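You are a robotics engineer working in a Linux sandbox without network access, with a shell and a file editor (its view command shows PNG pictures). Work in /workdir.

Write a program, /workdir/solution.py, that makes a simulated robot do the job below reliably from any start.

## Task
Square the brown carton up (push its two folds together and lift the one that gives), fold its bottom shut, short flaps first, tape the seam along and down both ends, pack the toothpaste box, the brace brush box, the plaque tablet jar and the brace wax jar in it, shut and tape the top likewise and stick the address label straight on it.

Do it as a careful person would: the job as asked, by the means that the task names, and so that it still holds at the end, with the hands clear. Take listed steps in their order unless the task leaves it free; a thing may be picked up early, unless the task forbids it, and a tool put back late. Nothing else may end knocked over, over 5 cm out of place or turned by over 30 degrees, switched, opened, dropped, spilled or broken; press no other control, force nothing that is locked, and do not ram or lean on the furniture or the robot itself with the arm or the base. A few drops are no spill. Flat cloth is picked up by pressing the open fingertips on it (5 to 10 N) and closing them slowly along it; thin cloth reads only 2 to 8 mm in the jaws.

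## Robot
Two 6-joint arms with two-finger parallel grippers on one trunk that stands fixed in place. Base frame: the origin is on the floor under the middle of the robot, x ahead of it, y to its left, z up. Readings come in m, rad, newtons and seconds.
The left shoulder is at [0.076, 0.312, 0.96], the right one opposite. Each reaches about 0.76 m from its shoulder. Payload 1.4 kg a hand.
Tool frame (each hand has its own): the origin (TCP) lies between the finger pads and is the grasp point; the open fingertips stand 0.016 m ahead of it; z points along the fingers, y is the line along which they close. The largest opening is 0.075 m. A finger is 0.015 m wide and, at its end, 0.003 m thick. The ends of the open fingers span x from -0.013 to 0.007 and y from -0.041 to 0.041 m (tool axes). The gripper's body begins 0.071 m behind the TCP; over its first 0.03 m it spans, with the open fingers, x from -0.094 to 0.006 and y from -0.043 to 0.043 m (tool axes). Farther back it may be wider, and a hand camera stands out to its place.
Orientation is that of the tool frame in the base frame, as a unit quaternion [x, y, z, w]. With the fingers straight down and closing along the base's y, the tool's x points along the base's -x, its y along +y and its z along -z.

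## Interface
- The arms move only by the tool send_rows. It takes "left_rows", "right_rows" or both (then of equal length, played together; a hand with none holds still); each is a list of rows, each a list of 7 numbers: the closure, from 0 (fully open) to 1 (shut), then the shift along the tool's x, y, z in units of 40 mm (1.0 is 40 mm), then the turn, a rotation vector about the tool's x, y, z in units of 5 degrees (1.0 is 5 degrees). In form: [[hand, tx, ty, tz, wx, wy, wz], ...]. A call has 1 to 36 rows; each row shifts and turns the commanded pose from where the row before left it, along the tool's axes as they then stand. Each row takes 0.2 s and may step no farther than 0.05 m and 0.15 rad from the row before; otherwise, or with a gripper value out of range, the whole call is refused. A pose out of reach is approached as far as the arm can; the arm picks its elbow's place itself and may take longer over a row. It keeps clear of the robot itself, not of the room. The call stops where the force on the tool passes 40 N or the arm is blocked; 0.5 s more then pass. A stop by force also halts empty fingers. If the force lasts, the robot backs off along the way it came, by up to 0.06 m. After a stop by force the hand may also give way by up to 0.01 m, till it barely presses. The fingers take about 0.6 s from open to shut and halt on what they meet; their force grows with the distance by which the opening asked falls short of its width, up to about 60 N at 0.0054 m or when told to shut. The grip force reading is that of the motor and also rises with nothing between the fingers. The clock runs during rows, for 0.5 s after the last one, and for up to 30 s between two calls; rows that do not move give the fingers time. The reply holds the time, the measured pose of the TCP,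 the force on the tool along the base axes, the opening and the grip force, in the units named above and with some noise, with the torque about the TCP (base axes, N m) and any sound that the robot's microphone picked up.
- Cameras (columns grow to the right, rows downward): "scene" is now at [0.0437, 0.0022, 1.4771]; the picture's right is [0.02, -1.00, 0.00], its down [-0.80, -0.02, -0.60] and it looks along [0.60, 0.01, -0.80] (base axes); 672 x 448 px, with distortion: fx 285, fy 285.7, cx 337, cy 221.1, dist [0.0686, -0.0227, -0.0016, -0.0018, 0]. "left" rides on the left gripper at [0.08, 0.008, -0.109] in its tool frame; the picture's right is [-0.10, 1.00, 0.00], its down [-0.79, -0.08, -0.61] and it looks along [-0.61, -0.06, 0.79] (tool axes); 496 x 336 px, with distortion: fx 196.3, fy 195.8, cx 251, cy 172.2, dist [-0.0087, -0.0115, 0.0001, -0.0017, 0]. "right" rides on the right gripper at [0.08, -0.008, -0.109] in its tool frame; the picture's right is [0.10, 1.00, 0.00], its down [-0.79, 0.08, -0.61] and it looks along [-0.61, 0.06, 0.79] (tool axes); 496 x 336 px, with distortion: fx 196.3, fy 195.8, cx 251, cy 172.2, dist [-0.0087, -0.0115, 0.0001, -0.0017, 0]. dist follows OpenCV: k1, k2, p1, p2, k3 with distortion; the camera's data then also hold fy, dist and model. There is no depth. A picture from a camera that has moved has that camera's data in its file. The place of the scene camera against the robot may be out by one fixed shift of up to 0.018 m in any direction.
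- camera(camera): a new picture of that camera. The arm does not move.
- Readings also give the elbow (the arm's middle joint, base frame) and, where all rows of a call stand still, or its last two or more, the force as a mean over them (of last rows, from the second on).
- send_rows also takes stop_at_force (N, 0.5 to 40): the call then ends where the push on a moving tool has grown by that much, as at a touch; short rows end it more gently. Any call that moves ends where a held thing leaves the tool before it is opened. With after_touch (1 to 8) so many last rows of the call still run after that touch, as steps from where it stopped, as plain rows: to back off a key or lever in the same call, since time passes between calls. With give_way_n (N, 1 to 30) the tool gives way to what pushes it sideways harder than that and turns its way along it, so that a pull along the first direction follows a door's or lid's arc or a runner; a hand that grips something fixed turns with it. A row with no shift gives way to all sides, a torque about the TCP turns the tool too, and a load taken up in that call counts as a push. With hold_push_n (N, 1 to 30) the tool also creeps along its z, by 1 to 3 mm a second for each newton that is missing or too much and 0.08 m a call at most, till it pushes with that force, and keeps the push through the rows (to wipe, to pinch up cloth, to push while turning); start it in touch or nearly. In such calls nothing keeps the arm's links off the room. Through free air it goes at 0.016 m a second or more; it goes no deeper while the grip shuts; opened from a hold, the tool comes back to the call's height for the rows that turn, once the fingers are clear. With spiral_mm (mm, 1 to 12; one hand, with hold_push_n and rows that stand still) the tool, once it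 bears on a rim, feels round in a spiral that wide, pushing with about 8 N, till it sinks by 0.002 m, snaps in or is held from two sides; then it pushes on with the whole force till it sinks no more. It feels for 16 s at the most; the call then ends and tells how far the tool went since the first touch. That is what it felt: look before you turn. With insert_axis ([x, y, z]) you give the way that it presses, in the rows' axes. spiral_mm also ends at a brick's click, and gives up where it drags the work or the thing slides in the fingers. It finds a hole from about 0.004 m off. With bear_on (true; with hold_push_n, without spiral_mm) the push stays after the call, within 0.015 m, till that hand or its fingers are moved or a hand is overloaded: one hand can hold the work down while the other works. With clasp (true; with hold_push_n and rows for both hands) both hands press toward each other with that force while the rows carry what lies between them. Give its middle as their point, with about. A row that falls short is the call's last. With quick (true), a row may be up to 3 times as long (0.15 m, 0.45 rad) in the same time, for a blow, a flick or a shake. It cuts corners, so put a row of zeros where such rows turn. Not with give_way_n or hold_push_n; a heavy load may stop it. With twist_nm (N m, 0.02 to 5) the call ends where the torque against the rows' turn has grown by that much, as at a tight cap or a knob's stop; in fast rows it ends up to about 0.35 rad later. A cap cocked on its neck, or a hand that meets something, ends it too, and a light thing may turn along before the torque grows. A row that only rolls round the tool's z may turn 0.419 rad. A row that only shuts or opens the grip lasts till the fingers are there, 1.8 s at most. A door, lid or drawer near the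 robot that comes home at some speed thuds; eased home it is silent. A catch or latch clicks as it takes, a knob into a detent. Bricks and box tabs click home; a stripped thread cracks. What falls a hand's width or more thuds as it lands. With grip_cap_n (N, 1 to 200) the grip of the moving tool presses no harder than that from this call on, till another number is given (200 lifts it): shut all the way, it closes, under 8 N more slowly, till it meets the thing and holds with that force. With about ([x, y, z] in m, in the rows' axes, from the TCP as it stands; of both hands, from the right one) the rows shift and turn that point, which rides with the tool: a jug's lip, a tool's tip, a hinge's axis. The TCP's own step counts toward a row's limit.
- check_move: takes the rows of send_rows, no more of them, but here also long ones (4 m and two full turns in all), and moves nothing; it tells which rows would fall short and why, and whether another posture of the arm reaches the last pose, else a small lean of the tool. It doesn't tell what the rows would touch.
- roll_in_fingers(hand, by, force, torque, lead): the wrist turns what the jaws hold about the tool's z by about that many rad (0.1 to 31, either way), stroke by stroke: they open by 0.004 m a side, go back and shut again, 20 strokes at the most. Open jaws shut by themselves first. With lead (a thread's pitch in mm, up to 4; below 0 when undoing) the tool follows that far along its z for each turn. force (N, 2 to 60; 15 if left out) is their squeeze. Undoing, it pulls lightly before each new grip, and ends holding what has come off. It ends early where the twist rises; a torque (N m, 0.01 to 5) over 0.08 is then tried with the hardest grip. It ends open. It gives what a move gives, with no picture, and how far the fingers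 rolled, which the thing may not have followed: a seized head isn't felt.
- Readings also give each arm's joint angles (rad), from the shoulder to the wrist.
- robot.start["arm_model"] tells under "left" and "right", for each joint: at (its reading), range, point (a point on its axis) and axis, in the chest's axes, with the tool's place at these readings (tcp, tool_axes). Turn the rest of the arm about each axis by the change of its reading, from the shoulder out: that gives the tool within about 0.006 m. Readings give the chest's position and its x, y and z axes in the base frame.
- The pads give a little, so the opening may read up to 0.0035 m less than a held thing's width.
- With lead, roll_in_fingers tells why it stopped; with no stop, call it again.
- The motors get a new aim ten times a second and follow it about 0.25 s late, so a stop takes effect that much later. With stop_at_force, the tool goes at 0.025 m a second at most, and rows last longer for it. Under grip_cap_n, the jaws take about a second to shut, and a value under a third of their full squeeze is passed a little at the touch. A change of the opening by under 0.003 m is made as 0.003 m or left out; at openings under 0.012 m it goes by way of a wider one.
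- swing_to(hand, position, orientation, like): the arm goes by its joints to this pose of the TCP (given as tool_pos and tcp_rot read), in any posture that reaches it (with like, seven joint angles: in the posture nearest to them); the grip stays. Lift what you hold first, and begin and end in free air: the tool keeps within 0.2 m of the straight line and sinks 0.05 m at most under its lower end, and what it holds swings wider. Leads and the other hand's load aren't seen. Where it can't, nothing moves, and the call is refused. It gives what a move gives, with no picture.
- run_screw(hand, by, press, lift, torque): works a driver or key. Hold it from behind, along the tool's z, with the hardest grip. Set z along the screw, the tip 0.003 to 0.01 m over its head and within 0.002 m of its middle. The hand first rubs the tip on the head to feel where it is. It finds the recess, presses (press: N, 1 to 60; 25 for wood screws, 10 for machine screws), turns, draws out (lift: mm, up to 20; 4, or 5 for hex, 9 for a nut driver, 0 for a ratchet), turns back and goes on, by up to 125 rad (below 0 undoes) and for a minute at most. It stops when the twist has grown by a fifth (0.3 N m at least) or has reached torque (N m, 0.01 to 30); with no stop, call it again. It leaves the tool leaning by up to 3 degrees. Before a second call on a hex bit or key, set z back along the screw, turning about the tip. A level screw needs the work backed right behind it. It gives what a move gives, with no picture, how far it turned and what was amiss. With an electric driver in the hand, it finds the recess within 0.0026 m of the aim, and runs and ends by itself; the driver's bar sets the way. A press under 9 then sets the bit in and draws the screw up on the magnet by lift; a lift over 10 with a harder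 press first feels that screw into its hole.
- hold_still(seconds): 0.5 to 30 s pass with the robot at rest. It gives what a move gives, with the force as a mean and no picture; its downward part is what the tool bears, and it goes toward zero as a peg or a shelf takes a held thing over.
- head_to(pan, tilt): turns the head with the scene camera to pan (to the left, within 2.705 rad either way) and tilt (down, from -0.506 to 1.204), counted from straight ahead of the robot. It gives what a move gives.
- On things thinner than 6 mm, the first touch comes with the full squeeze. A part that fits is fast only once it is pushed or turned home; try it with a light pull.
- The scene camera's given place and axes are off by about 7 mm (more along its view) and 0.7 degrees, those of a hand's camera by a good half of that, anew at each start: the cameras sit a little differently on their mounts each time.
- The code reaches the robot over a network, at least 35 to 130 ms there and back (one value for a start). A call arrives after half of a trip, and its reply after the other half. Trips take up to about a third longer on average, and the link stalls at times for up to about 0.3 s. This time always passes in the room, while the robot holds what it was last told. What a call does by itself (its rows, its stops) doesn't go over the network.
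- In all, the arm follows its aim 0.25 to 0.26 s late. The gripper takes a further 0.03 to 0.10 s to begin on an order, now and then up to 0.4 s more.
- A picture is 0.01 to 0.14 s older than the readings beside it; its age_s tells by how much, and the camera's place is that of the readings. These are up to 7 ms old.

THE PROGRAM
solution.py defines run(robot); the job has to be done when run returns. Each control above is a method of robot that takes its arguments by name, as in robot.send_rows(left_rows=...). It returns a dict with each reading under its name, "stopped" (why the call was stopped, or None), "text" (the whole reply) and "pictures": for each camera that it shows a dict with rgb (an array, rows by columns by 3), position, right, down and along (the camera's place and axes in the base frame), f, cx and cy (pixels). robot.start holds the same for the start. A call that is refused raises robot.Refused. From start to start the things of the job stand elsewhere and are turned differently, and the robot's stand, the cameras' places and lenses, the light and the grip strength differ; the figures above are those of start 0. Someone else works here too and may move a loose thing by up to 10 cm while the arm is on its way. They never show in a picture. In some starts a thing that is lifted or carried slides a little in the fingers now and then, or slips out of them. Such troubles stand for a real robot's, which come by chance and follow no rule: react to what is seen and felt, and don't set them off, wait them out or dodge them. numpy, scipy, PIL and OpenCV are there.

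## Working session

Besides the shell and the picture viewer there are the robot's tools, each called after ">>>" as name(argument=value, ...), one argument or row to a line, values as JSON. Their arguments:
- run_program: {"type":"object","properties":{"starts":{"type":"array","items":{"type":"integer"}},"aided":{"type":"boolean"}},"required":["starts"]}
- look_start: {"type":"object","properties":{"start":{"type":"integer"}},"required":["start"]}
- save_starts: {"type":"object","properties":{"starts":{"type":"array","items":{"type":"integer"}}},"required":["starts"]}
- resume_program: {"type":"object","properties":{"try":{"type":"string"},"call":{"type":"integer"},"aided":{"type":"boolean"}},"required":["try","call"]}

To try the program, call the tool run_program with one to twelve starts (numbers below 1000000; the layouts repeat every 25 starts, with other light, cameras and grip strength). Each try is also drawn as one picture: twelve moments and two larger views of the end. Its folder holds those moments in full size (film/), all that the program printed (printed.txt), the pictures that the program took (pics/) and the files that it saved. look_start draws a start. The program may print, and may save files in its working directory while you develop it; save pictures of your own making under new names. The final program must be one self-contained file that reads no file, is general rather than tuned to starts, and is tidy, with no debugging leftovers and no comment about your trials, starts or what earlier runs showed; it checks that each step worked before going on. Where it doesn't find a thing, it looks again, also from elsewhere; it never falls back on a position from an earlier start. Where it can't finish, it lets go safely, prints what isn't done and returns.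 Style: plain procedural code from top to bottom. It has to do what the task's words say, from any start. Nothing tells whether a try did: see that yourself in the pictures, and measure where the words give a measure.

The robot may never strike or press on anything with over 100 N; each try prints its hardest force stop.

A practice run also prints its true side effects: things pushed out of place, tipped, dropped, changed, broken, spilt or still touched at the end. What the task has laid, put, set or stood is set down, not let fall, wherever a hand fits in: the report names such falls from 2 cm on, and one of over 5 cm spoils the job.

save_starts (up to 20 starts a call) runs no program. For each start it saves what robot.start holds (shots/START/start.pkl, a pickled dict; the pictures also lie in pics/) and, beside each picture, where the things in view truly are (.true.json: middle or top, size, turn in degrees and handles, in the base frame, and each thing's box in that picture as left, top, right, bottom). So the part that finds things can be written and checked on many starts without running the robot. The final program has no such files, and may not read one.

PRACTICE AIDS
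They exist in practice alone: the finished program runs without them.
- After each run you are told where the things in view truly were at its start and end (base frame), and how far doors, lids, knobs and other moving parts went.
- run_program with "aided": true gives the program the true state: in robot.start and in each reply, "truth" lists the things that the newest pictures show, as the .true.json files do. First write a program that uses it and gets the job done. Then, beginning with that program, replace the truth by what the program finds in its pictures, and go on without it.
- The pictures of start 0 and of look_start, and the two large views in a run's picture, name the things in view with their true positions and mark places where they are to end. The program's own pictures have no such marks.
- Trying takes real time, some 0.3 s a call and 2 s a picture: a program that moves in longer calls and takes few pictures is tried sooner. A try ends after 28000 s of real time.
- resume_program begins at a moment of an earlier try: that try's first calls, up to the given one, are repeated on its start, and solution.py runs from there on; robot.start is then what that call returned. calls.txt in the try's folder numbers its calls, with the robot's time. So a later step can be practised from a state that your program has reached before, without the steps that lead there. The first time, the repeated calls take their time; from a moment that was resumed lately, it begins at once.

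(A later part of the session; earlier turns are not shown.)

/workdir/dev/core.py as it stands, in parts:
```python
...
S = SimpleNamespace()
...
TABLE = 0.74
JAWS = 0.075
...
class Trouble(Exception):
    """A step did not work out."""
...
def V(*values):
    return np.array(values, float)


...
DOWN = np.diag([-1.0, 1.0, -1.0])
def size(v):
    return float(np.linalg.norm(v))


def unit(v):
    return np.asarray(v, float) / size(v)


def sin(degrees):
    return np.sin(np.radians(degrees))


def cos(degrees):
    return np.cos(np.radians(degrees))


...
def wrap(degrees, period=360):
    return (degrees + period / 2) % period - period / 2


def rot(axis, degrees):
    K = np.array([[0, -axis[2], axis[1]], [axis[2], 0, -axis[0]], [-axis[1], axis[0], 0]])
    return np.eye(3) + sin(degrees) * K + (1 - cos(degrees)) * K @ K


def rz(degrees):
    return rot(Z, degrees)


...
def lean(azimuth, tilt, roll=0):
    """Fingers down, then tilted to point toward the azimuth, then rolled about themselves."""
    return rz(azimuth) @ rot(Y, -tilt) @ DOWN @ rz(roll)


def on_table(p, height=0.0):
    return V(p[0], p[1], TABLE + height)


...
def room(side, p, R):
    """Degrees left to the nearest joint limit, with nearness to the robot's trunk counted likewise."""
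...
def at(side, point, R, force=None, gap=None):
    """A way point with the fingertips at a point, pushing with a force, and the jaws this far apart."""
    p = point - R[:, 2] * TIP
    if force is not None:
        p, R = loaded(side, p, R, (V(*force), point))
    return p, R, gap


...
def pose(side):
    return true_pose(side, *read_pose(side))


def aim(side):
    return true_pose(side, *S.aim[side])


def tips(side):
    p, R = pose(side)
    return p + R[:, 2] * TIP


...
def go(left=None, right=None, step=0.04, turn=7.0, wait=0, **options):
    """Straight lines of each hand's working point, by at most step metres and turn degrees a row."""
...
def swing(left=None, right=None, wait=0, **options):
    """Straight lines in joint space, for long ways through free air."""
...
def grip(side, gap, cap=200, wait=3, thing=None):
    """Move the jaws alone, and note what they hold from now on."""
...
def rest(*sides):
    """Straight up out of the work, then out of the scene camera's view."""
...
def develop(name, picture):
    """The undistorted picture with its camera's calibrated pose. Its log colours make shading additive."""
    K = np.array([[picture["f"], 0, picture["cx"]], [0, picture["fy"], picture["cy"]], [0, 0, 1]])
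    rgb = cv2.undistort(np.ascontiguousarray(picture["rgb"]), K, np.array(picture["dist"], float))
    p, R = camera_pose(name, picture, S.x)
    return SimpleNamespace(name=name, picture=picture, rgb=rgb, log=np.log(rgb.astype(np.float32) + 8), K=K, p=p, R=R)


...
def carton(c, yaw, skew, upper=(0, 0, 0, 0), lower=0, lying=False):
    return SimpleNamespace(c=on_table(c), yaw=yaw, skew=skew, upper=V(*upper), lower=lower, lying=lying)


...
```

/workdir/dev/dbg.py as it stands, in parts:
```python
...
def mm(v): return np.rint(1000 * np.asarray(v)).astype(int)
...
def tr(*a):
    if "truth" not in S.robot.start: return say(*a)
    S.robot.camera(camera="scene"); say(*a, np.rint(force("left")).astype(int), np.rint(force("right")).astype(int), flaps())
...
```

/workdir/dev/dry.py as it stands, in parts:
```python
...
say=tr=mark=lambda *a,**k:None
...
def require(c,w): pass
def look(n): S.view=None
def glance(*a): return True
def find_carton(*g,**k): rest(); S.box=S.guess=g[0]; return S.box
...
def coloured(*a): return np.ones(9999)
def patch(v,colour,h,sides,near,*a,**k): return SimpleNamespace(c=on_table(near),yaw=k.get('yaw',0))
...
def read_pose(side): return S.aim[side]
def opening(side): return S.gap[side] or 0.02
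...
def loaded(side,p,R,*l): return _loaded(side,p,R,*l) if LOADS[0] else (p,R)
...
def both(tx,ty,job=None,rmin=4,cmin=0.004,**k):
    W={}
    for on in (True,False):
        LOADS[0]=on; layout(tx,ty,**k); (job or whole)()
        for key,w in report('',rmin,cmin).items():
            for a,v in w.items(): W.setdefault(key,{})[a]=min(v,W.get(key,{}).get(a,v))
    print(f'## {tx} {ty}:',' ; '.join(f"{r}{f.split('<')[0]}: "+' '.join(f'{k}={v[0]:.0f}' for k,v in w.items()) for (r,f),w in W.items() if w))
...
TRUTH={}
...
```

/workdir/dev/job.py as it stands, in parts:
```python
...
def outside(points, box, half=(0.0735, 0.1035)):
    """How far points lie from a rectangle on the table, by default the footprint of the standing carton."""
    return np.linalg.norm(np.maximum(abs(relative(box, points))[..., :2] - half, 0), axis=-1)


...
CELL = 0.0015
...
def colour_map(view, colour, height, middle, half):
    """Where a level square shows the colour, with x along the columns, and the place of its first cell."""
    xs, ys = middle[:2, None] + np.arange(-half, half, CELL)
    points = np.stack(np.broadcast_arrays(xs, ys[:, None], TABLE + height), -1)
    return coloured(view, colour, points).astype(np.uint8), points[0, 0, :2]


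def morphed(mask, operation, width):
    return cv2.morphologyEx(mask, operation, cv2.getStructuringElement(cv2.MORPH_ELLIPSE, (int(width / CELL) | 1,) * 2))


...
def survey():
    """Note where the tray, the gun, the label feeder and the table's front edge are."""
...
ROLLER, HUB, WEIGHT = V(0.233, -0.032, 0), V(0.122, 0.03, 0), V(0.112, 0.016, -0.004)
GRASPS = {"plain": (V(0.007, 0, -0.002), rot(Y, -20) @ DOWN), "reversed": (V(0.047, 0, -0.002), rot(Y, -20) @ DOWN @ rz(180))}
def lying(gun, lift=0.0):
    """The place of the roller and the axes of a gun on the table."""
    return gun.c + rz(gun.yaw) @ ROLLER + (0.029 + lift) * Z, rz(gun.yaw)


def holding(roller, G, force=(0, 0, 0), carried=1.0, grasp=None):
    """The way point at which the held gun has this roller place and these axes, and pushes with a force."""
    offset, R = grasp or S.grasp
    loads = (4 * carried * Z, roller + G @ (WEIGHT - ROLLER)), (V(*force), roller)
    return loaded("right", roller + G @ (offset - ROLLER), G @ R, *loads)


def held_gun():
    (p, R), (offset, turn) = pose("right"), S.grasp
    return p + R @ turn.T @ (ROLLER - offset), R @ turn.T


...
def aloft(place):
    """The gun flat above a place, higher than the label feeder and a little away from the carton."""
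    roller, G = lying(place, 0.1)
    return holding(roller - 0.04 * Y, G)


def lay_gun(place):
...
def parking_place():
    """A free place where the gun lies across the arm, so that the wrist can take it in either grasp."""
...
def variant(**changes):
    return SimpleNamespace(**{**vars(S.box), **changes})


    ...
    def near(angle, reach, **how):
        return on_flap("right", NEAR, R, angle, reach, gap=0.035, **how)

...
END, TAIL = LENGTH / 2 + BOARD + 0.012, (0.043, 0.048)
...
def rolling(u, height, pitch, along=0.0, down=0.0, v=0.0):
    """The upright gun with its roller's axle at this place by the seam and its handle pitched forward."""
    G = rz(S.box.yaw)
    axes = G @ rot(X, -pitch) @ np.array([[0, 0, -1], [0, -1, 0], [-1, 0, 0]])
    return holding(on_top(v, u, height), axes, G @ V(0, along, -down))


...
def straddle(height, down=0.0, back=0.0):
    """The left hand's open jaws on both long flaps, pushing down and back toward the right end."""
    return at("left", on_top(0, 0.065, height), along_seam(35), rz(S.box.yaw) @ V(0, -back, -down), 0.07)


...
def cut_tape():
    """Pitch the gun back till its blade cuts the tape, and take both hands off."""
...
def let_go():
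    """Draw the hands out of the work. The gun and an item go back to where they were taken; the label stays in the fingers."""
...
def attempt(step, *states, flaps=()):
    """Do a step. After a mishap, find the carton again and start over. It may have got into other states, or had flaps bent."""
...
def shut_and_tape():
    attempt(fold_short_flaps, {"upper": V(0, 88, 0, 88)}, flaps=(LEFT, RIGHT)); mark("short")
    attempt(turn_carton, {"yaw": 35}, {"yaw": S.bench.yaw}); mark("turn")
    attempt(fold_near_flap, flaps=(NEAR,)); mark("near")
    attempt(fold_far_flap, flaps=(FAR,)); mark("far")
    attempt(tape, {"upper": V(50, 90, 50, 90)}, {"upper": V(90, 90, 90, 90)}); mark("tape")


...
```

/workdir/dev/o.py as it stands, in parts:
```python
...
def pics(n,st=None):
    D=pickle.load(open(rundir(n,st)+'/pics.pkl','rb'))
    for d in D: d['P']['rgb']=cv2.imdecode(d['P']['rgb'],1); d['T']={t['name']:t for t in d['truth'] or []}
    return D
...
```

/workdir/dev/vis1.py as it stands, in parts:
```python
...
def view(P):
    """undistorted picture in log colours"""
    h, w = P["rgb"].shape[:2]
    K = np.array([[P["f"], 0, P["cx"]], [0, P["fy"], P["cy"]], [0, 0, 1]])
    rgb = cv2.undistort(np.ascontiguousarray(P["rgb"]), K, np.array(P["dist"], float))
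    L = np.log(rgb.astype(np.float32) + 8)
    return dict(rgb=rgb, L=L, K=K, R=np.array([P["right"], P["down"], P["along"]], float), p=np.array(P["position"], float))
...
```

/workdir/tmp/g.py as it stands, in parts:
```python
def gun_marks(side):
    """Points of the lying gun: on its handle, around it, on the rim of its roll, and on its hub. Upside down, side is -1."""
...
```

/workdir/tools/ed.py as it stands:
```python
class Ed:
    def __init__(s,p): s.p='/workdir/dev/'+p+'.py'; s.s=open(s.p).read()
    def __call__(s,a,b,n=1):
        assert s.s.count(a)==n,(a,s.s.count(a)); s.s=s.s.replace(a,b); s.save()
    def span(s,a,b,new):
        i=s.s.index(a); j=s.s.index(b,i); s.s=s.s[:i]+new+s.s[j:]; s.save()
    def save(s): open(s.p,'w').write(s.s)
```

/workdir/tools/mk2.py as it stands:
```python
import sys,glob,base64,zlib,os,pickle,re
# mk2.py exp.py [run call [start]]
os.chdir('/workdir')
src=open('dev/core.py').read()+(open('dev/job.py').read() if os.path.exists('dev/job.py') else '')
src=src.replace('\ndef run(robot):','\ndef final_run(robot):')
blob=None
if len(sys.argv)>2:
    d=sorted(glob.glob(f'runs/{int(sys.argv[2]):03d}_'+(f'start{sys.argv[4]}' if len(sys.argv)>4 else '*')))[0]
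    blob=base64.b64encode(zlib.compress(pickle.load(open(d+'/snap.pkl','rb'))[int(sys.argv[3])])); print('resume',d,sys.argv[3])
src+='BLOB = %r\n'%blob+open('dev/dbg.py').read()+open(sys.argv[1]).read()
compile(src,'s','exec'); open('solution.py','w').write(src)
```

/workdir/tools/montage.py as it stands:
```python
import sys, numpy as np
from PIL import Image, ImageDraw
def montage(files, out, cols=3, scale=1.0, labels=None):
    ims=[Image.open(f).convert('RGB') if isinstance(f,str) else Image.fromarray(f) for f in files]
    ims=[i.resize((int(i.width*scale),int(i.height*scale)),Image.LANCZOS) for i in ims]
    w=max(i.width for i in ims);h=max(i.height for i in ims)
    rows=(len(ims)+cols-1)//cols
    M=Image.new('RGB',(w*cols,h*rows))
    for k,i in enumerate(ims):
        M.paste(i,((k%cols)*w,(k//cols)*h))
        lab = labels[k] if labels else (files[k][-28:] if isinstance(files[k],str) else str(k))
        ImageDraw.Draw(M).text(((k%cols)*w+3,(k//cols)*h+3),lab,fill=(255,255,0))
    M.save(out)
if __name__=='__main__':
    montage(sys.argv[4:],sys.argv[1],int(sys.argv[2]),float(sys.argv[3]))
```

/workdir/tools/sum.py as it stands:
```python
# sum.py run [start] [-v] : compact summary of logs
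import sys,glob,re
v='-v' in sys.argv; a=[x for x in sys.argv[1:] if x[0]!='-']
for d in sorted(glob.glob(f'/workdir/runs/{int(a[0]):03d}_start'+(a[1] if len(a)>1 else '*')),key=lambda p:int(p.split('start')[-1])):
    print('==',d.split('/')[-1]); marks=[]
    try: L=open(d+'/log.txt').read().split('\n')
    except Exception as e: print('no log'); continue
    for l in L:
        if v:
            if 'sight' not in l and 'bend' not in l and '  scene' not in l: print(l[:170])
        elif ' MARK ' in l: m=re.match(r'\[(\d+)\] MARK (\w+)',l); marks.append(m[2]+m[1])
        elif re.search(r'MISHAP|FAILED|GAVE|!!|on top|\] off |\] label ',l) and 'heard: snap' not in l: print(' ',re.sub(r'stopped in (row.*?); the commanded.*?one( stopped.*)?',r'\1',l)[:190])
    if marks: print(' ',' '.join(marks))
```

```bash
cd /workdir; cat > tmp/e.py <<'E'
import sys; sys.path.insert(0,'/workdir/tools')
from ed import Ed
e=Ed('job')
e.span('def see_gun(','def survey(','''def gun_marks(side):
    """Points of the lying gun: on its handle, around it, on the rim of its roll and on its hub."""
    handle = [V(x, 0, 0.04) for x in np.linspace(-0.06, 0.04, 8)]
    around = [V(x, y, 0.035) for x in (-0.06, -0.02, 0.02) for y in (-0.03, 0.03)] + [V(-0.085, 0, 0.035)] * 2
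    rim = [HUB + V(0.048 * cos(a), 0.048 * sin(a), 0.048) for a in range(-15, 196, 30)]
    hub = [HUB + V(0.025 * cos(a), 0.025 * sin(a), 0.055) for a in range(0, 360, 45)]
    return np.array([handle, around, rim, hub]) * V(1, side, 1)


def see_gun(view, near, reach):
    """The lying gun, by the middle of its handle. Its yaw points to the roller; its side is -1 if it lies upside down."""
    mask, origin = colour_map(view, "red", 0.04, near, reach)
    cells = np.argwhere(morphed(mask, cv2.MORPH_OPEN, 0.012)[::3, ::3])
    if not len(cells):
        return None
    places, found = np.c_[origin + 3 * CELL * cells[:, ::-1], np.full(len(cells), TABLE)], []
    for side in (1, -1):
        for yaw in range(-180, 180, 3):
            points = places[:, None, None] + gun_marks(side) @ rz(yaw).T
            handle, around, rim, hub = coloured(view, "red", points).mean(2).T
            scores = handle - around + rim / 2 + coloured(view, "orange", points[:, 2]).mean(1) + (hub > 0.7) * side / 4
            found.append(SimpleNamespace(c=places[scores == scores.max()].mean(0), yaw=yaw, side=side, score=scores.max()))
    gun = max(found, key=lambda gun: gun.score); say("  gun", view.name, mm(gun.c[:2]), gun.yaw, gun.side, round(gun.score, 2))
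    handle = gun.side > 0 and patch(view, "red", 0.029, (0.133, 0.03), gun.c, 0.035, yaw=gun.yaw)
    if handle:
        gun.c, gun.yaw = handle.c, handle.yaw
    return gun if gun.score > 1.4 else None


''')
e('S.gun = see_gun(view, SimpleNamespace(c=c - 0.33 * Y, yaw=0), 0.3)','S.gun = see_gun(view, c - 0.33 * Y, 0.3)')
e('''    """Choose where the carton is squared up, where it is stood and packed, and where its long flaps are folded and taped."""''','''    """Choose where the carton is squared up, where it is stood and packed, where it is taped, and where the gun waits."""''')
e('''min(S.tray.c[1] - 0.25, 0.02)), 54, 90)
''','''min(S.tray.c[1] - 0.25, 0.02)), 54, 90)
    S.parking = parking_place(); say("park", mm(S.parking.c), round(S.parking.yaw))
''')
e.span('GRASPS = {','def lying(','''GRASPS = {"plain": (V(0.007, 0, -0.002), lean(0, 20)), "reversed": (V(0.047, 0, -0.002), lean(0, 20, 180)),
          "from the far side": (V(0.02, 0, -0.002), lean(0, -20, 180)), "by the end": (V(-0.045, 0, 0), lean(0, 0, 180))}


''')
e.span('def take_gun(','def aloft(','''def find_gun():
    """Look for the gun in the scene picture, or else from the right hand, which sees behind the carton."""
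    rest()
    gun = see_gun(look("scene"), V(0.55, -0.2), 0.45)
    if not gun:
        swing(right=at("right", V(0.5, -0.25, 1.0), lean(35, 30), gap=JAWS), wait=1)
        gun = see_gun(look("right"), V(0.65, -0.1), 0.3)
    require(gun, "the tape gun is not to be seen")
    return gun


def grip_gun(way, cap=200):
    def over(lift):
        return (*holding(*lying(S.gun, lift), carried=0), 0.055)

    S.grasp = GRASPS[way]
    for _ in range(4):
        swing(right=over(0.1), wait=1)
        before, S.gun = S.gun, see_gun(look("right"), S.gun.c, 0.15) or find_gun()
        if size(S.gun.c - before.c) < 0.02:
            break
    S.home = S.home or S.gun
    swing(right=over(0.08))
    go(right=[over(0.05), over(0)], step=0.015)
    grip("right", 0, cap, wait=3 if cap > 60 else 12, thing="gun")
    require(0.017 < opening("right") < 0.026, "the tape gun's handle was missed")


def take_gun(way):
    grip_gun(way)
    S.pivot["right"] = S.grasp[1].T @ (ROLLER - S.grasp[0])
    go(right=holding(*lying(S.gun, 0.015)), step=0.01)
    go(right=[holding(*lying(S.gun, 0.08)), aloft(S.gun)], step=0.025)


''')
e.span('def put_gun_back(','def parking_place(','')
e('''    raise Trouble("there is no room to turn the tape gun")
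''','''    raise Trouble("there is no room to turn the tape gun")


def clearance(p, R):
    """How far a hand at this pose keeps from the carton and the label feeder."""
    points = p + np.array([V(0, 0, 0), V(-0.044, 0, -0.09), V(0.09, 0, -0.118)]) @ R.T
    feeder = np.hypot(outside(points, S.feeder, 0.06), np.maximum(points[:, 2] - TABLE - 0.075, 0))
    return (np.minimum(outside(points, S.box), feeder) - V(0.025, 0.055, 0.025)).min()


def lane():
    """The y of the free strip of table between the carton and the label feeder."""
    return (S.bench.c[1] + S.feeder.c[1]) / 2 - 0.035


def draw_gun():
    """Press on the roll of a gun that cannot be gripped where it lies, and slide it into the lane, lengthwise and nearer."""
    def press(share, R, lift=0.0, down=0.0):
        return at("right", start + share * shift + lift * Z, rz(share * turn) @ R, down * (0.4 * share * unit(shift) - Z), 0.05)

    def merit(R):
        poses = [press(share, R)[:2] for share in (0, 0.5, 1)]
        return min(6, *[room("right", *p) for p in poses], *[500 * clearance(*p) for p in poses]) - R[2, 2]

    start = S.gun.c + rz(S.gun.yaw) @ (WEIGHT * V(1, S.gun.side, 0)) + 0.057 * Z
    aside = lane() - start[1]
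    shift = V(max(S.front + 0.1, 0.4) - start[0] if abs(aside) < 0.07 else 0, aside, 0)
    shift, turn = unit(shift) * min(size(shift), 0.14), -np.clip(wrap(S.gun.yaw, 180), -35, 35)
    R = max((lean(azimuth, tilt) for azimuth in range(-60, 61, 15) for tilt in range(10, 51, 5)), key=merit); say("  draw", mm(start), mm(shift), round(turn), np.round(R[:, 2], 2), round(merit(R), 1))
    require(merit(R) > -3, "the tape gun lies out of reach")
    swing(right=press(0, R, 0.08))
    go(right=press(0, R, 0.02), step=0.02)
    go(right=[press(0, R, -0.002), press(0, R, down=10)], step=0.005); tr("on roll", mm(tips("right") - start))
    go(right=[press(share, R, down=10) for share in (0.5, 1)], step=0.008, turn=2.3); tr("drawn", mm(tips("right") - start))
    point, R = tips("right"), pose("right")[1]
    go(right=[at("right", point, R, -4 * Z), at("right", point + 0.06 * Z, R)], step=0.015)


def turn_gun_over():
    """Grip the handle's end so lightly that the gun hangs down from the fingers, and lay it in the lane on its other side."""
    def hand(point, R, load=4.0):
        return loaded("right", point, R, (load * Z, point))

    def arc(foot, angle, yaw, lift=0.0):
        return foot + 0.28 * (Z * sin(angle) - rz(yaw)[:, 0] * cos(angle)) + (0.029 - 0.017 * sin(angle) + lift) * Z

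    grip_gun("by the end", 12)
    yaw, R = S.gun.yaw, aim("right")[1]
    foot = S.gun.c + 0.235 * rz(yaw)[:, 0]
    go(right=[hand(arc(foot - back * rz(yaw)[:, 0], angle, yaw), R, 2) for angle, back in ((20, 0), (45, 0.06), (70, 0.13))], step=0.012); tr("raised", *gn())
    go(right=hand(arc(foot - 0.21 * rz(yaw)[:, 0], 90, yaw, 0.025), R), step=0.012); tr("hangs", *gn())
    foot = on_table(V(max(S.front + 0.22, 0.54), lane()))
    swing(right=hand(arc(foot - 0.1 * X, 90, 0, 0.025), lean(0, 25))); tr("turned", *gn())
    go(right=hand(arc(foot, 80, 0, 0.02), lean(0, 40)), step=0.015, turn=3); tr("over", *gn())
    go(right=[hand(arc(foot, angle, 0), lean(0, angle / 2), 2) for angle in (75, 60, 45, 30, 15, 5)], step=0.012, turn=3); tr("low", *gn())
    go(right=hand(arc(foot, 0, 0, -0.002), DOWN, 0), step=0.005)
    grip("right", 0.055, wait=2)
    go(right=(aim("right")[0] + 0.1 * Z, None))


def park_gun():
    """Bring the gun to its parking place, right side up, from wherever it lies."""
    def fits(way):
        poses = [holding(*lying(place, lift), grasp=GRASPS[way]) for place in (S.gun, S.parking) for lift in (0, 0.1)]
        return clearance(*poses[0]) > 0 and min(room("right", *p) for p in poses) > -2

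    for _ in range(10):
        gun = S.gun = find_gun()
        parked = size(gun.c - S.parking.c) < 0.05 and abs(wrap(gun.yaw - S.parking.yaw)) < 25
        ways = [way for way in list(GRASPS)[:3] if fits(way) and (gun.c + rz(gun.yaw) @ HUB)[1] < S.box.c[1] - 0.15]; say("  ways", parked, ways)
        if parked and gun.side > 0:
            return
        if parked:
            turn_gun_over()
        elif ways:
            take_gun(ways[0])
            lay_gun(S.parking)
        else:
            draw_gun()
    raise Trouble("the tape gun cannot be fetched")


def put_gun_back():
    park_gun()
    take_gun("plain")
    lay_gun(S.home)
    gun = find_gun()
    require(size(gun.c - S.home.c) < 0.035 and abs(wrap(gun.yaw - S.home.yaw)) < 20, "the tape gun is not back in its place")
''')
e('''for grasp in GRASPS.values() for lift in (0, 0.1)) > 5:''','''for grasp in (GRASPS["plain"], GRASPS["reversed"]) for lift in (0, 0.1)) > 5:''')
e('''S.gun = see_gun(look("scene"), S.gun, 0.2) or S.gun''','''S.gun = find_gun()''')
e('''def shut_long_flaps():''','''def align_gun(view):
    """Learn from the sides of its tape roll how the upright gun has shifted and turned between the pads."""
    (roller, G), (offset, turn), found = held_gun(), S.grasp, []
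    marks = np.array([[HUB + V(0.057 * cos(a), -0.057 * sin(a), z) for a in range(0, 126, 5)] for z in (-0.02, 0.02, -0.025, 0.025)])
    shifts = np.arange(-0.012, 0.0121, 0.001)
    for angle in np.arange(-20, 20.1, 0.5):
        points = offset - ROLLER + shifts[:, None, None, None] * Z + (marks - offset) @ rot(Y, angle).T
        scores = coloured(view, "orange", roller + points @ G.T).mean(2) @ V(1, 1, -1, -1) / 2
        found += [(score, shift, angle) for score, shift in zip(scores, shifts)]
    found = np.array(found)
    score, shift, angle = found[found[:, 0] > found[:, 0].max() - 0.05].mean(0); say("  aligned", round(score, 2), mm(shift), round(angle, 1))
    require(score > 0.4, "the tape gun does not sit in the fingers")
    S.grasp = offset - shift * Z, rot(Y, -angle) @ turn


def shut_long_flaps():''')
e('''    require(glance("left"), "the carton has moved")
    go(left=straddle(0.04), step=0.015)''','''    view = look("left")
    require(glance("left", view), "the carton has moved")
    align_gun(develop("left", view.picture))
    go(left=straddle(0.04), right=rolling(-END - 0.02, -TAIL[0], -8), step=0.015)''')
e.span('    if min(room("right", *holding(*lying(S.gun, lift), grasp=GRASPS["reversed"]))','    take_gun("reversed")','    park_gun()\n')
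e('''    cut_tape()
    lay_gun(S.gun)
''','''    try:
        cut_tape()
        lay_gun(S.parking)
    except Trouble:
        let_go(); say("MISHAP after the strip")
''')
e('''        shut_and_tape()
        undone.pop(0)
        attempt(tumble''','''        shut_and_tape()
        undone.pop(0)
        attempt(park_gun)
        attempt(tumble''')
E
python3 tmp/e.py; cat >> dev/dbg.py <<'E'
def gn():
    t = TRUTH.get("red tape gun")
    return (mm(pose("right")[0]), round(1000 * opening("right"), 1), round(S.reply["right_grip_force"])) + ((mm(t["centre"]), t["yaw"], t["tilt"], t["foot_top_z"], mm(t["handles"][0])) if t else ())
E
cat > tmp/a.py <<'E'
exec(open('/workdir/dev/o.py').read())
print(abs(lean(0,20)-rot(Y,-20)@DOWN).max(), abs(lean(0,20,180)-rot(Y,-20)@DOWN@rz(180)).max())
E
python3 tmp/a.py; sed -n 80,140p dev/dry.py
```

```text
0.0 0.0
def felt(side,flap,near): return min(near+14,57.9) if near<57 else 70,LEVER
def recheck(*g,**k): find_carton(*g); return S.box
def whole():
    square_up(); stand_up(); shut_and_tape(); tumble(); S.round=1; stand_up()
    for item in ITEMS: pack(item)
    shut_and_tape(); put_gun_back(); stick_label(); check_label()
TRUTH={}
WANT={}; _reachable=reachable
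def reachable(side,p,R):
    q,Q=_reachable(side,p,R)
    if q is not p: WANT[q.tobytes()]=(p,R)
    return q,Q
```

```bash
cd /workdir; python3 - <<'E'
import sys; sys.path.insert(0,'/workdir/tools')
from ed import Ed
e=Ed('job')
e('''at("right", point + 0.06 * Z, R)], step=0.015)
''','''at("right", point + 0.06 * Z, R)], step=0.015)
    find_carton(S.box, reach=0.08)
''')
d=Ed('dry')
d('def see_gun(v,near,r): return SimpleNamespace(c=near.c,yaw=near.yaw)','def see_gun(v,near,r): return SimpleNamespace(c=S.gun.c,yaw=S.gun.yaw,side=getattr(S.gun,"side",1))\ndef align_gun(v): pass\ndef develop(*a): pass\ngn=lambda:()')
d('def look(n): S.view=None','def look(n): return SimpleNamespace(picture=None)')
E
cat > tmp/a.py <<'E'
exec(open('/workdir/dev/dry.py').read())
def job():
    S.box=carton(S.bench.c,54,90,(90,90,90,90)); S.gun=S.parking; turn_gun_over()
for tx,ty in ((.41,.24),(.46,.19),(.46,.29),(.51,.24),(.56,.24),(.56,.34)):
    both(tx,ty,job); print('   ',mm(S.parking.c),round(S.parking.yaw))
    # which ways fit at home
    for dx in (0,0.07):
      for yaw in (-8,8):
        g=SimpleNamespace(c=S.home.c+V(dx,0,0),yaw=yaw); poses=[holding(*lying(p,l),grasp=GRASPS['plain']) for p in (g,S.parking) for l in (0,0.1)]
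        print('     ',dx,yaw,round(clearance(*poses[0]),3),[round(room('right',*p)) for p in poses],end='')
    print()
E
python3 tmp/a.py
```

```text
## 0.41 0.24: 0turn_gun_over: rJ4lean=-8
    [ 265 -400  740] 59
      0 -8 0.059 [14, 34, 13, 31]      0 8 0.063 [14, 34, 13, 31]      0.07 -8 0.055 [48, 49, 13, 31]      0.07 8 0.06 [48, 49, 13, 31]
## 0.46 0.19: 0turn_gun_over: rJ4lean=-7
    [ 295 -475  740] 48
      0 -8 0.059 [39, 39, 19, 32]      0 8 0.063 [39, 39, 19, 32]      0.07 -8 0.055 [63, 54, 19, 32]      0.07 8 0.06 [64, 53, 19, 32]
## 0.46 0.29: 0turn_gun_over: rJ4lean=-7
    [ 310 -370  740] 60
      0 -8 0.059 [39, 39, 36, 36]      0 8 0.063 [39, 39, 36, 36]      0.07 -8 0.055 [62, 54, 36, 36]      0.07 8 0.06 [62, 54, 36, 36]
## 0.51 0.24: 0turn_gun_over: rJ4lean=-7
    [ 370 -415  740] 65
      0 -8 0.059 [56, 56, 32, 32]      0 8 0.063 [56, 56, 32, 32]      0.07 -8 0.055 [68, 49, 32, 32]      0.07 8 0.06 [68, 49, 32, 32]
## 0.56 0.24: 0turn_gun_over: rJ4lean=-8
    [ 400 -430  740] 55
      0 -8 0.059 [71, 52, 41, 38]      0 8 0.063 [70, 51, 41, 38]      0.07 -8 0.055 [56, 42, 41, 38]      0.07 8 0.06 [56, 41, 41, 38]
## 0.56 0.34: 0turn_gun_over: rJ4lean=-7
    [ 400 -355  740] 58
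      0 -8 0.059 [68, 50, 51, 43]      0 8 0.063 [70, 51, 51, 43]      0.07 -8 0.055 [53, 39, 51, 43]      0.07 8 0.06 [54, 41, 51, 43]
```

```bash
cd /workdir; cat > dev/eg.py <<'E'
def main():
    S.parking = parking_place(); S.held["right"] = None; S.aim["right"] = read_pose("right")
    let_go(); S.taped = True
    find_carton(variant(upper=np.full(4, 90.0)), reach=0.04, flaps=1); tr("start", *gn())
    park_gun(); tr("parked", *gn())
E
python3 tools/mk2.py dev/eg.py 95 242 5
```

```text
resume runs/095_start5 242
```

>>> resume_program(
  try="runs/095_start5",
  call=242,
  aided=true,
)

```text
start 5: the program ran to its end; ended at 659 s after 42 calls; force stops 0; side effects: none; picture: runs/099_start5/film.png
truly, at the start (base frame, m): brown carton middle [0.494, 0.009, 0.742], turned -80.0 degrees; toothpaste box middle [0.613, 0.25, 0.759], turned -91.0 degrees; brown carton inside top [0.45, 0.001, 0.813], turned -80.0 degrees; brace brush box middle [0.53, 0.252, 0.755], turned -91.0 degrees; plaque tablet jar middle [0.436, 0.294, 0.764], turned -91.0 degrees; brace wax jar middle [0.434, 0.216, 0.76], turned -91.0 degrees; address label middle [0.503, -0.472, 0.815], turned -94.0 degrees; brown carton back bottom flap middle [0.434, -0.144, 0.751], turned to 0.0 degrees (shut 90.0, open 0.0); brown carton front bottom flap middle [0.409, -0.007, 0.742], turned to 0.0 degrees (shut 90.0, open 0.0); brown carton left bottom flap middle [0.407, 0.024, 0.748], turned to 0.0 degrees (shut 90.0, open 0.0); folded teal t-shirt middle [0.494, 0.482, 0.792], turned -90.0 degrees; brown carton back wall middle [0.519, -0.128, 0.751], turned to 178.0 degrees (shut 90.0, open 0.0); folded teal t-shirt middle [0.495, 0.483, 0.771], turned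 -89.0 degrees; folded teal t-shirt middle [0.499, 0.476, 0.75], turned -91.0 degrees; brown carton left wall middle [0.488, 0.039, 0.748], turned to 2.0 degrees (shut 90.0, open 0.0); red tape gun middle [0.502, -0.303, 0.769], turned -2.0 degrees
truly, at the end (base frame, m): brown carton middle [0.424, -0.044, 0.861], turned -35.0 degrees; toothpaste box middle [0.613, 0.25, 0.759], turned -91.0 degrees; brown carton inside top [0.465, 0.014, 0.906], turned -35.0 degrees; brace brush box middle [0.53, 0.252, 0.755], turned -91.0 degrees; plaque tablet jar middle [0.436, 0.294, 0.764], turned -91.0 degrees; brace wax jar middle [0.434, 0.216, 0.76], turned -91.0 degrees; address label middle [0.503, -0.472, 0.815], turned -94.0 degrees; red tape gun middle [0.395, -0.373, 0.769], turned 56.0 degrees; folded teal t-shirt middle [0.494, 0.482, 0.792], turned -90.0 degrees; folded teal t-shirt middle [0.495, 0.483, 0.771], turned -89.0 degrees; folded teal t-shirt middle [0.499, 0.476, 0.75], turned -91.0 degrees; label feeder middle [0.535, -0.474, 0.777], turned -94.0 degrees; white goods tray middle [0.515, 0.253, 0.745], turned -91.0 degrees; brown carton left wall middle [0.385, 0.072, 0.861], turned to 87.2 degrees (shut 90.0, open 0.0); brown carton left bottom flap middle [0.413, 0.049, 0.907], turned to 91.5 degrees (shut 90.0, open 0.0)
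truly, parts that move: brown carton back bottom flap turns from 90 (shut) to 0 (open) degrees: 0 at the start, -19 to 90.4 on the way, 90.4 at the end; brown carton front bottom flap turns from 90 (shut) to 0 (open) degrees: 0 at the start, -3.1 to 90.5 on the way, 90.3 at the end; brown carton left bottom flap turns from 90 (shut) to 0 (open) degrees: 0 at the start, 0 to 163.7 on the way, 91.5 at the end; brown carton back wall turns from 90 (shut) to 0 (open) degrees: 178 at the start, 45 to 178 on the way, 92.8 at the end; brown carton left wall turns from 90 (shut) to 0 (open) degrees: 2 at the start, 2 to 135 on the way, 87.2 at the end; brown carton left top flap turns from 90 (shut) to 0 (open) degrees: 0 at the start, 0 to 0.2 on the way, 0.2 at the end; brown carton front top flap turns from 90 (shut) to 0 (open) degrees: 0 at the start, -5.5 to 5.5 on the way, 0.5 at the end; brown carton back top flap turns from 90 (shut) to 0 (open) degrees: 0 at the start, 0 to 5.6 on the way, 0.4 at the end
```

```bash
cd /workdir; python3 tools/sum.py 99 -v | sed 's/np.float64//g;s/array//g'
```

```text
== 099_start5
[246] start [ 242 -460  999] 0.0 41 [ 669 -169  769] 127.0 0 [0.74, 0.798] [ 738 -234  769] [0 0 0] [ 0  1 -1] LBF=92 LW=87 |[424 -44 861] -35 90
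[247]   gun scene [ 731 -221] 123 1 2.0
[247]   ways False []
[247]   draw [ 659 -149  797] [   0 -119    0] 35 [ 0.57  0.   -0.82] 6.8
[251] on roll [-3  2 -2] [ 0  0 -1] [-1 -1  9] BBF=90 FBF=90 LBF=92 |[424 -44 861] -35 90
[253] drawn [  -4 -126   -3] [ 0  0 -1] [ 0  4 10] BBF=90 FBF=90 |[424 -44 861] -35 90
[257]   gun scene [ 759 -310] 144 1 2.25
[257]   ways False []
[257]   draw [ 668 -270  797] [-140    1    0] 33 [ 0.48 -0.13 -0.87] 6.9
[261] on roll [-1  2 -3] [0 1 0] [-2  0 10] BBF=90 FBF=90 |[424 -44 861] -35 90
[263] drawn [-147    2   -3] [0 0 1] [ 3  1 11] BBF=90 FBF=90 |[424 -44 861] -35 90
[267]   gun scene [ 631 -263] 174 1 2.25
[267]   ways False ['from the far side']
[269]   gun right [ 640 -268] 177 1 1.38
[271]   gun scene [ 631 -258] 177 1 2.25
[283]   gun scene [ 360 -449] 51 1 2.25
[283]   ways True ['plain', 'reversed', 'from the far side']
[284] parked [ 240 -462 1001] 54.7 0 [ 395 -373  769] 56.0 0 [0.74, 0.798] [ 357 -460  769] [0 0 1] [ 1 -1  1] LBF=92 LW=87 |[424 -44 861] -35 90
```

```bash
cd /workdir; cat > dev/eg.py <<'E'
def main():
    S.parking = parking_place(); S.held["right"] = None; S.aim["right"] = read_pose("right")
    let_go(); S.taped = True
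    find_carton(variant(upper=np.full(4, 90.0)), reach=0.04, flaps=1); tr("start", *gn())
    park_gun(); tr("parked", *gn())
    turn_gun_over(); rest(); tr("flipped", *gn())
    attempt(park_gun); tr("parked", *gn())
E
python3 tools/mk2.py dev/eg.py 95 242 5
```

```text
resume runs/095_start5 242
```

>>> resume_program(
  try="runs/095_start5",
  call=242,
  aided=true,
)

```text
start 5: the program ran to its end; ended at 595 s after 12 calls; force stops 0; side effects: pk gun on the floor; picture: runs/100_start5/film.png
truly, at the start (base frame, m): brown carton middle [0.494, 0.009, 0.742], turned -80.0 degrees; toothpaste box middle [0.613, 0.25, 0.759], turned -91.0 degrees; brown carton inside top [0.45, 0.001, 0.813], turned -80.0 degrees; brace brush box middle [0.53, 0.252, 0.755], turned -91.0 degrees; plaque tablet jar middle [0.436, 0.294, 0.764], turned -91.0 degrees; brace wax jar middle [0.434, 0.216, 0.76], turned -91.0 degrees; address label middle [0.503, -0.472, 0.815], turned -94.0 degrees; brown carton back bottom flap middle [0.434, -0.144, 0.751], turned to 0.0 degrees (shut 90.0, open 0.0); brown carton front bottom flap middle [0.409, -0.007, 0.742], turned to 0.0 degrees (shut 90.0, open 0.0); brown carton left bottom flap middle [0.407, 0.024, 0.748], turned to 0.0 degrees (shut 90.0, open 0.0); folded teal t-shirt middle [0.494, 0.482, 0.792], turned -90.0 degrees; brown carton back wall middle [0.519, -0.128, 0.751], turned to 178.0 degrees (shut 90.0, open 0.0); folded teal t-shirt middle [0.495, 0.483, 0.771], turned -89.0 degrees; folded teal t-shirt middle [0.499, 0.476, 0.75], turned -91.0 degrees; brown carton left wall middle [0.488, 0.039, 0.748], turned to 2.0 degrees (shut 90.0, open 0.0); red tape gun middle [0.502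, -0.303, 0.769], turned -2.0 degrees
truly, at the end (base frame, m): brown carton middle [0.424, -0.044, 0.861], turned -35.0 degrees; toothpaste box middle [0.613, 0.25, 0.759], turned -91.0 degrees; brown carton inside top [0.465, 0.014, 0.906], turned -35.0 degrees; brace brush box middle [0.53, 0.252, 0.755], turned -91.0 degrees; plaque tablet jar middle [0.436, 0.294, 0.764], turned -91.0 degrees; brace wax jar middle [0.434, 0.216, 0.76], turned -91.0 degrees; address label middle [0.503, -0.472, 0.815], turned -94.0 degrees; brown carton right bottom flap middle [0.523, -0.025, 0.908], turned to 91.0 degrees (shut 90.0, open 0.0); brown carton front bottom flap middle [0.444, -0.015, 0.912], turned to 90.3 degrees (shut 90.0, open 0.0); brown carton right wall middle [0.551, -0.047, 0.861], turned to 87.2 degrees (shut 90.0, open 0.0); brown carton back bottom flap middle [0.492, 0.04, 0.912], turned to 90.4 degrees (shut 90.0, open 0.0); folded teal t-shirt middle [0.494, 0.482, 0.792], turned -90.0 degrees; folded teal t-shirt middle [0.495, 0.483, 0.771], turned -89.0 degrees; brown carton right top flap middle [0.551, -0.047, 0.779], turned to 0.0 degrees (shut 90.0, open 0.0); brown carton left bottom flap middle [0.413, 0.049, 0.907], turned to 91.5 degrees (shut 90.0, open 0.0); brown carton front top flap middle [0.424, -0.044, 0.775], turned to 0.5 degrees (shut 90.0, open 0.0)
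truly, parts that move: brown carton back bottom flap turns from 90 (shut) to 0 (open) degrees: 0 at the start, 0 to 90.4 on the way, 90.4 at the end; brown carton front bottom flap turns from 90 (shut) to 0 (open) degrees: 0 at the start, 0 to 90.3 on the way, 90.3 at the end; brown carton left bottom flap turns from 90 (shut) to 0 (open) degrees: 0 at the start, 0 to 91.5 on the way, 91.5 at the end; brown carton back wall turns from 90 (shut) to 0 (open) degrees: 178 at the start, 92.8 to 178 on the way, 92.8 at the end; brown carton left wall turns from 90 (shut) to 0 (open) degrees: 2 at the start, 2 to 87.2 on the way, 87.2 at the end; brown carton front top flap turns from 90 (shut) to 0 (open) degrees: 0.5 at the start, 0.5 to 0.5 on the way, 0.5 at the end; brown carton right wall turns from 90 (shut) to 0 (open) degrees: 87.2 at the start, 87.2 to 87.2 on the way, 87.2 at the end; brown carton right bottom flap turns from 90 (shut) to 0 (open) degrees: 91 at the start, 91 to 91 on the way, 91 at the end
[254] FAILED Trouble('the tape gun is not to be seen') ['main:1922', 'park_gun:960', 'take_gun:844', 'grip_gun:833', 'find_gun:822', 'require:30']
```

```bash
cd /workdir; python3 tools/sum.py 100 -v | sed 's/np.float64//g;s/array//g;s/ [A-Z]*=.*//' | tail -n +18
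```

```text
(no output)
```

```bash
cd /workdir; python3 tools/sum.py 100 -v | sed 's/np.float64//g;s/array//g;s/ [A-Z]*=.*//'; tail -15 runs/100_start5/calls.txt; cat > tmp/a.py <<'E'
exec(open('/workdir/dev/o.py').read())
D=pics(100,5)
montage([d['P']['rgb'] if d['name']!='scene' else d['P']['rgb'][60:396,120:616] for d in D],'/workdir/tmp/m.png',3,1.0,[f"{d['n']} {d['name']}" for d in D])
E
python3 tmp/a.py
```

```text
== 100_start5
[244] !!  right hand out of reach, approached as far as the arm can: row 4 (row 4: joint 4 at its end (1 is at the shoulder); short by 0.016 m and 0.07 rad)
[247] start [ 249 -456 1004] 21.8 53 [ 208 -445  986] 141.0 22 [0.897, 1.074] [ 286 -485 1022] [0 0 0] [ 0  1 -4]
[248]   gun scene [ 348 -650] 123 1 1.62
[248]   ways False ['from the far side']
[249] !!  heard: thud, thud
[254] FAILED Trouble('the tape gun is not to be seen') ['main:1922', 'park_gun:960', 'take_gun:844', 'grip_gun:833', 'find_gun:822', 'require:30']

240 569.1 s send_rows
241 574.0 s send_rows
242 579.6 s send_rows
243 581.1 s send_rows
244 582.5 s send_rows
245 586.1 s send_rows
246 586.2 s camera
247 586.8 s camera
248 586.9 s camera
249 589.4 s send_rows
250 589.5 s camera
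251 591.7 s send_rows
252 591.9 s camera
253 595.0 s send_rows
254 595.0 s camera
```

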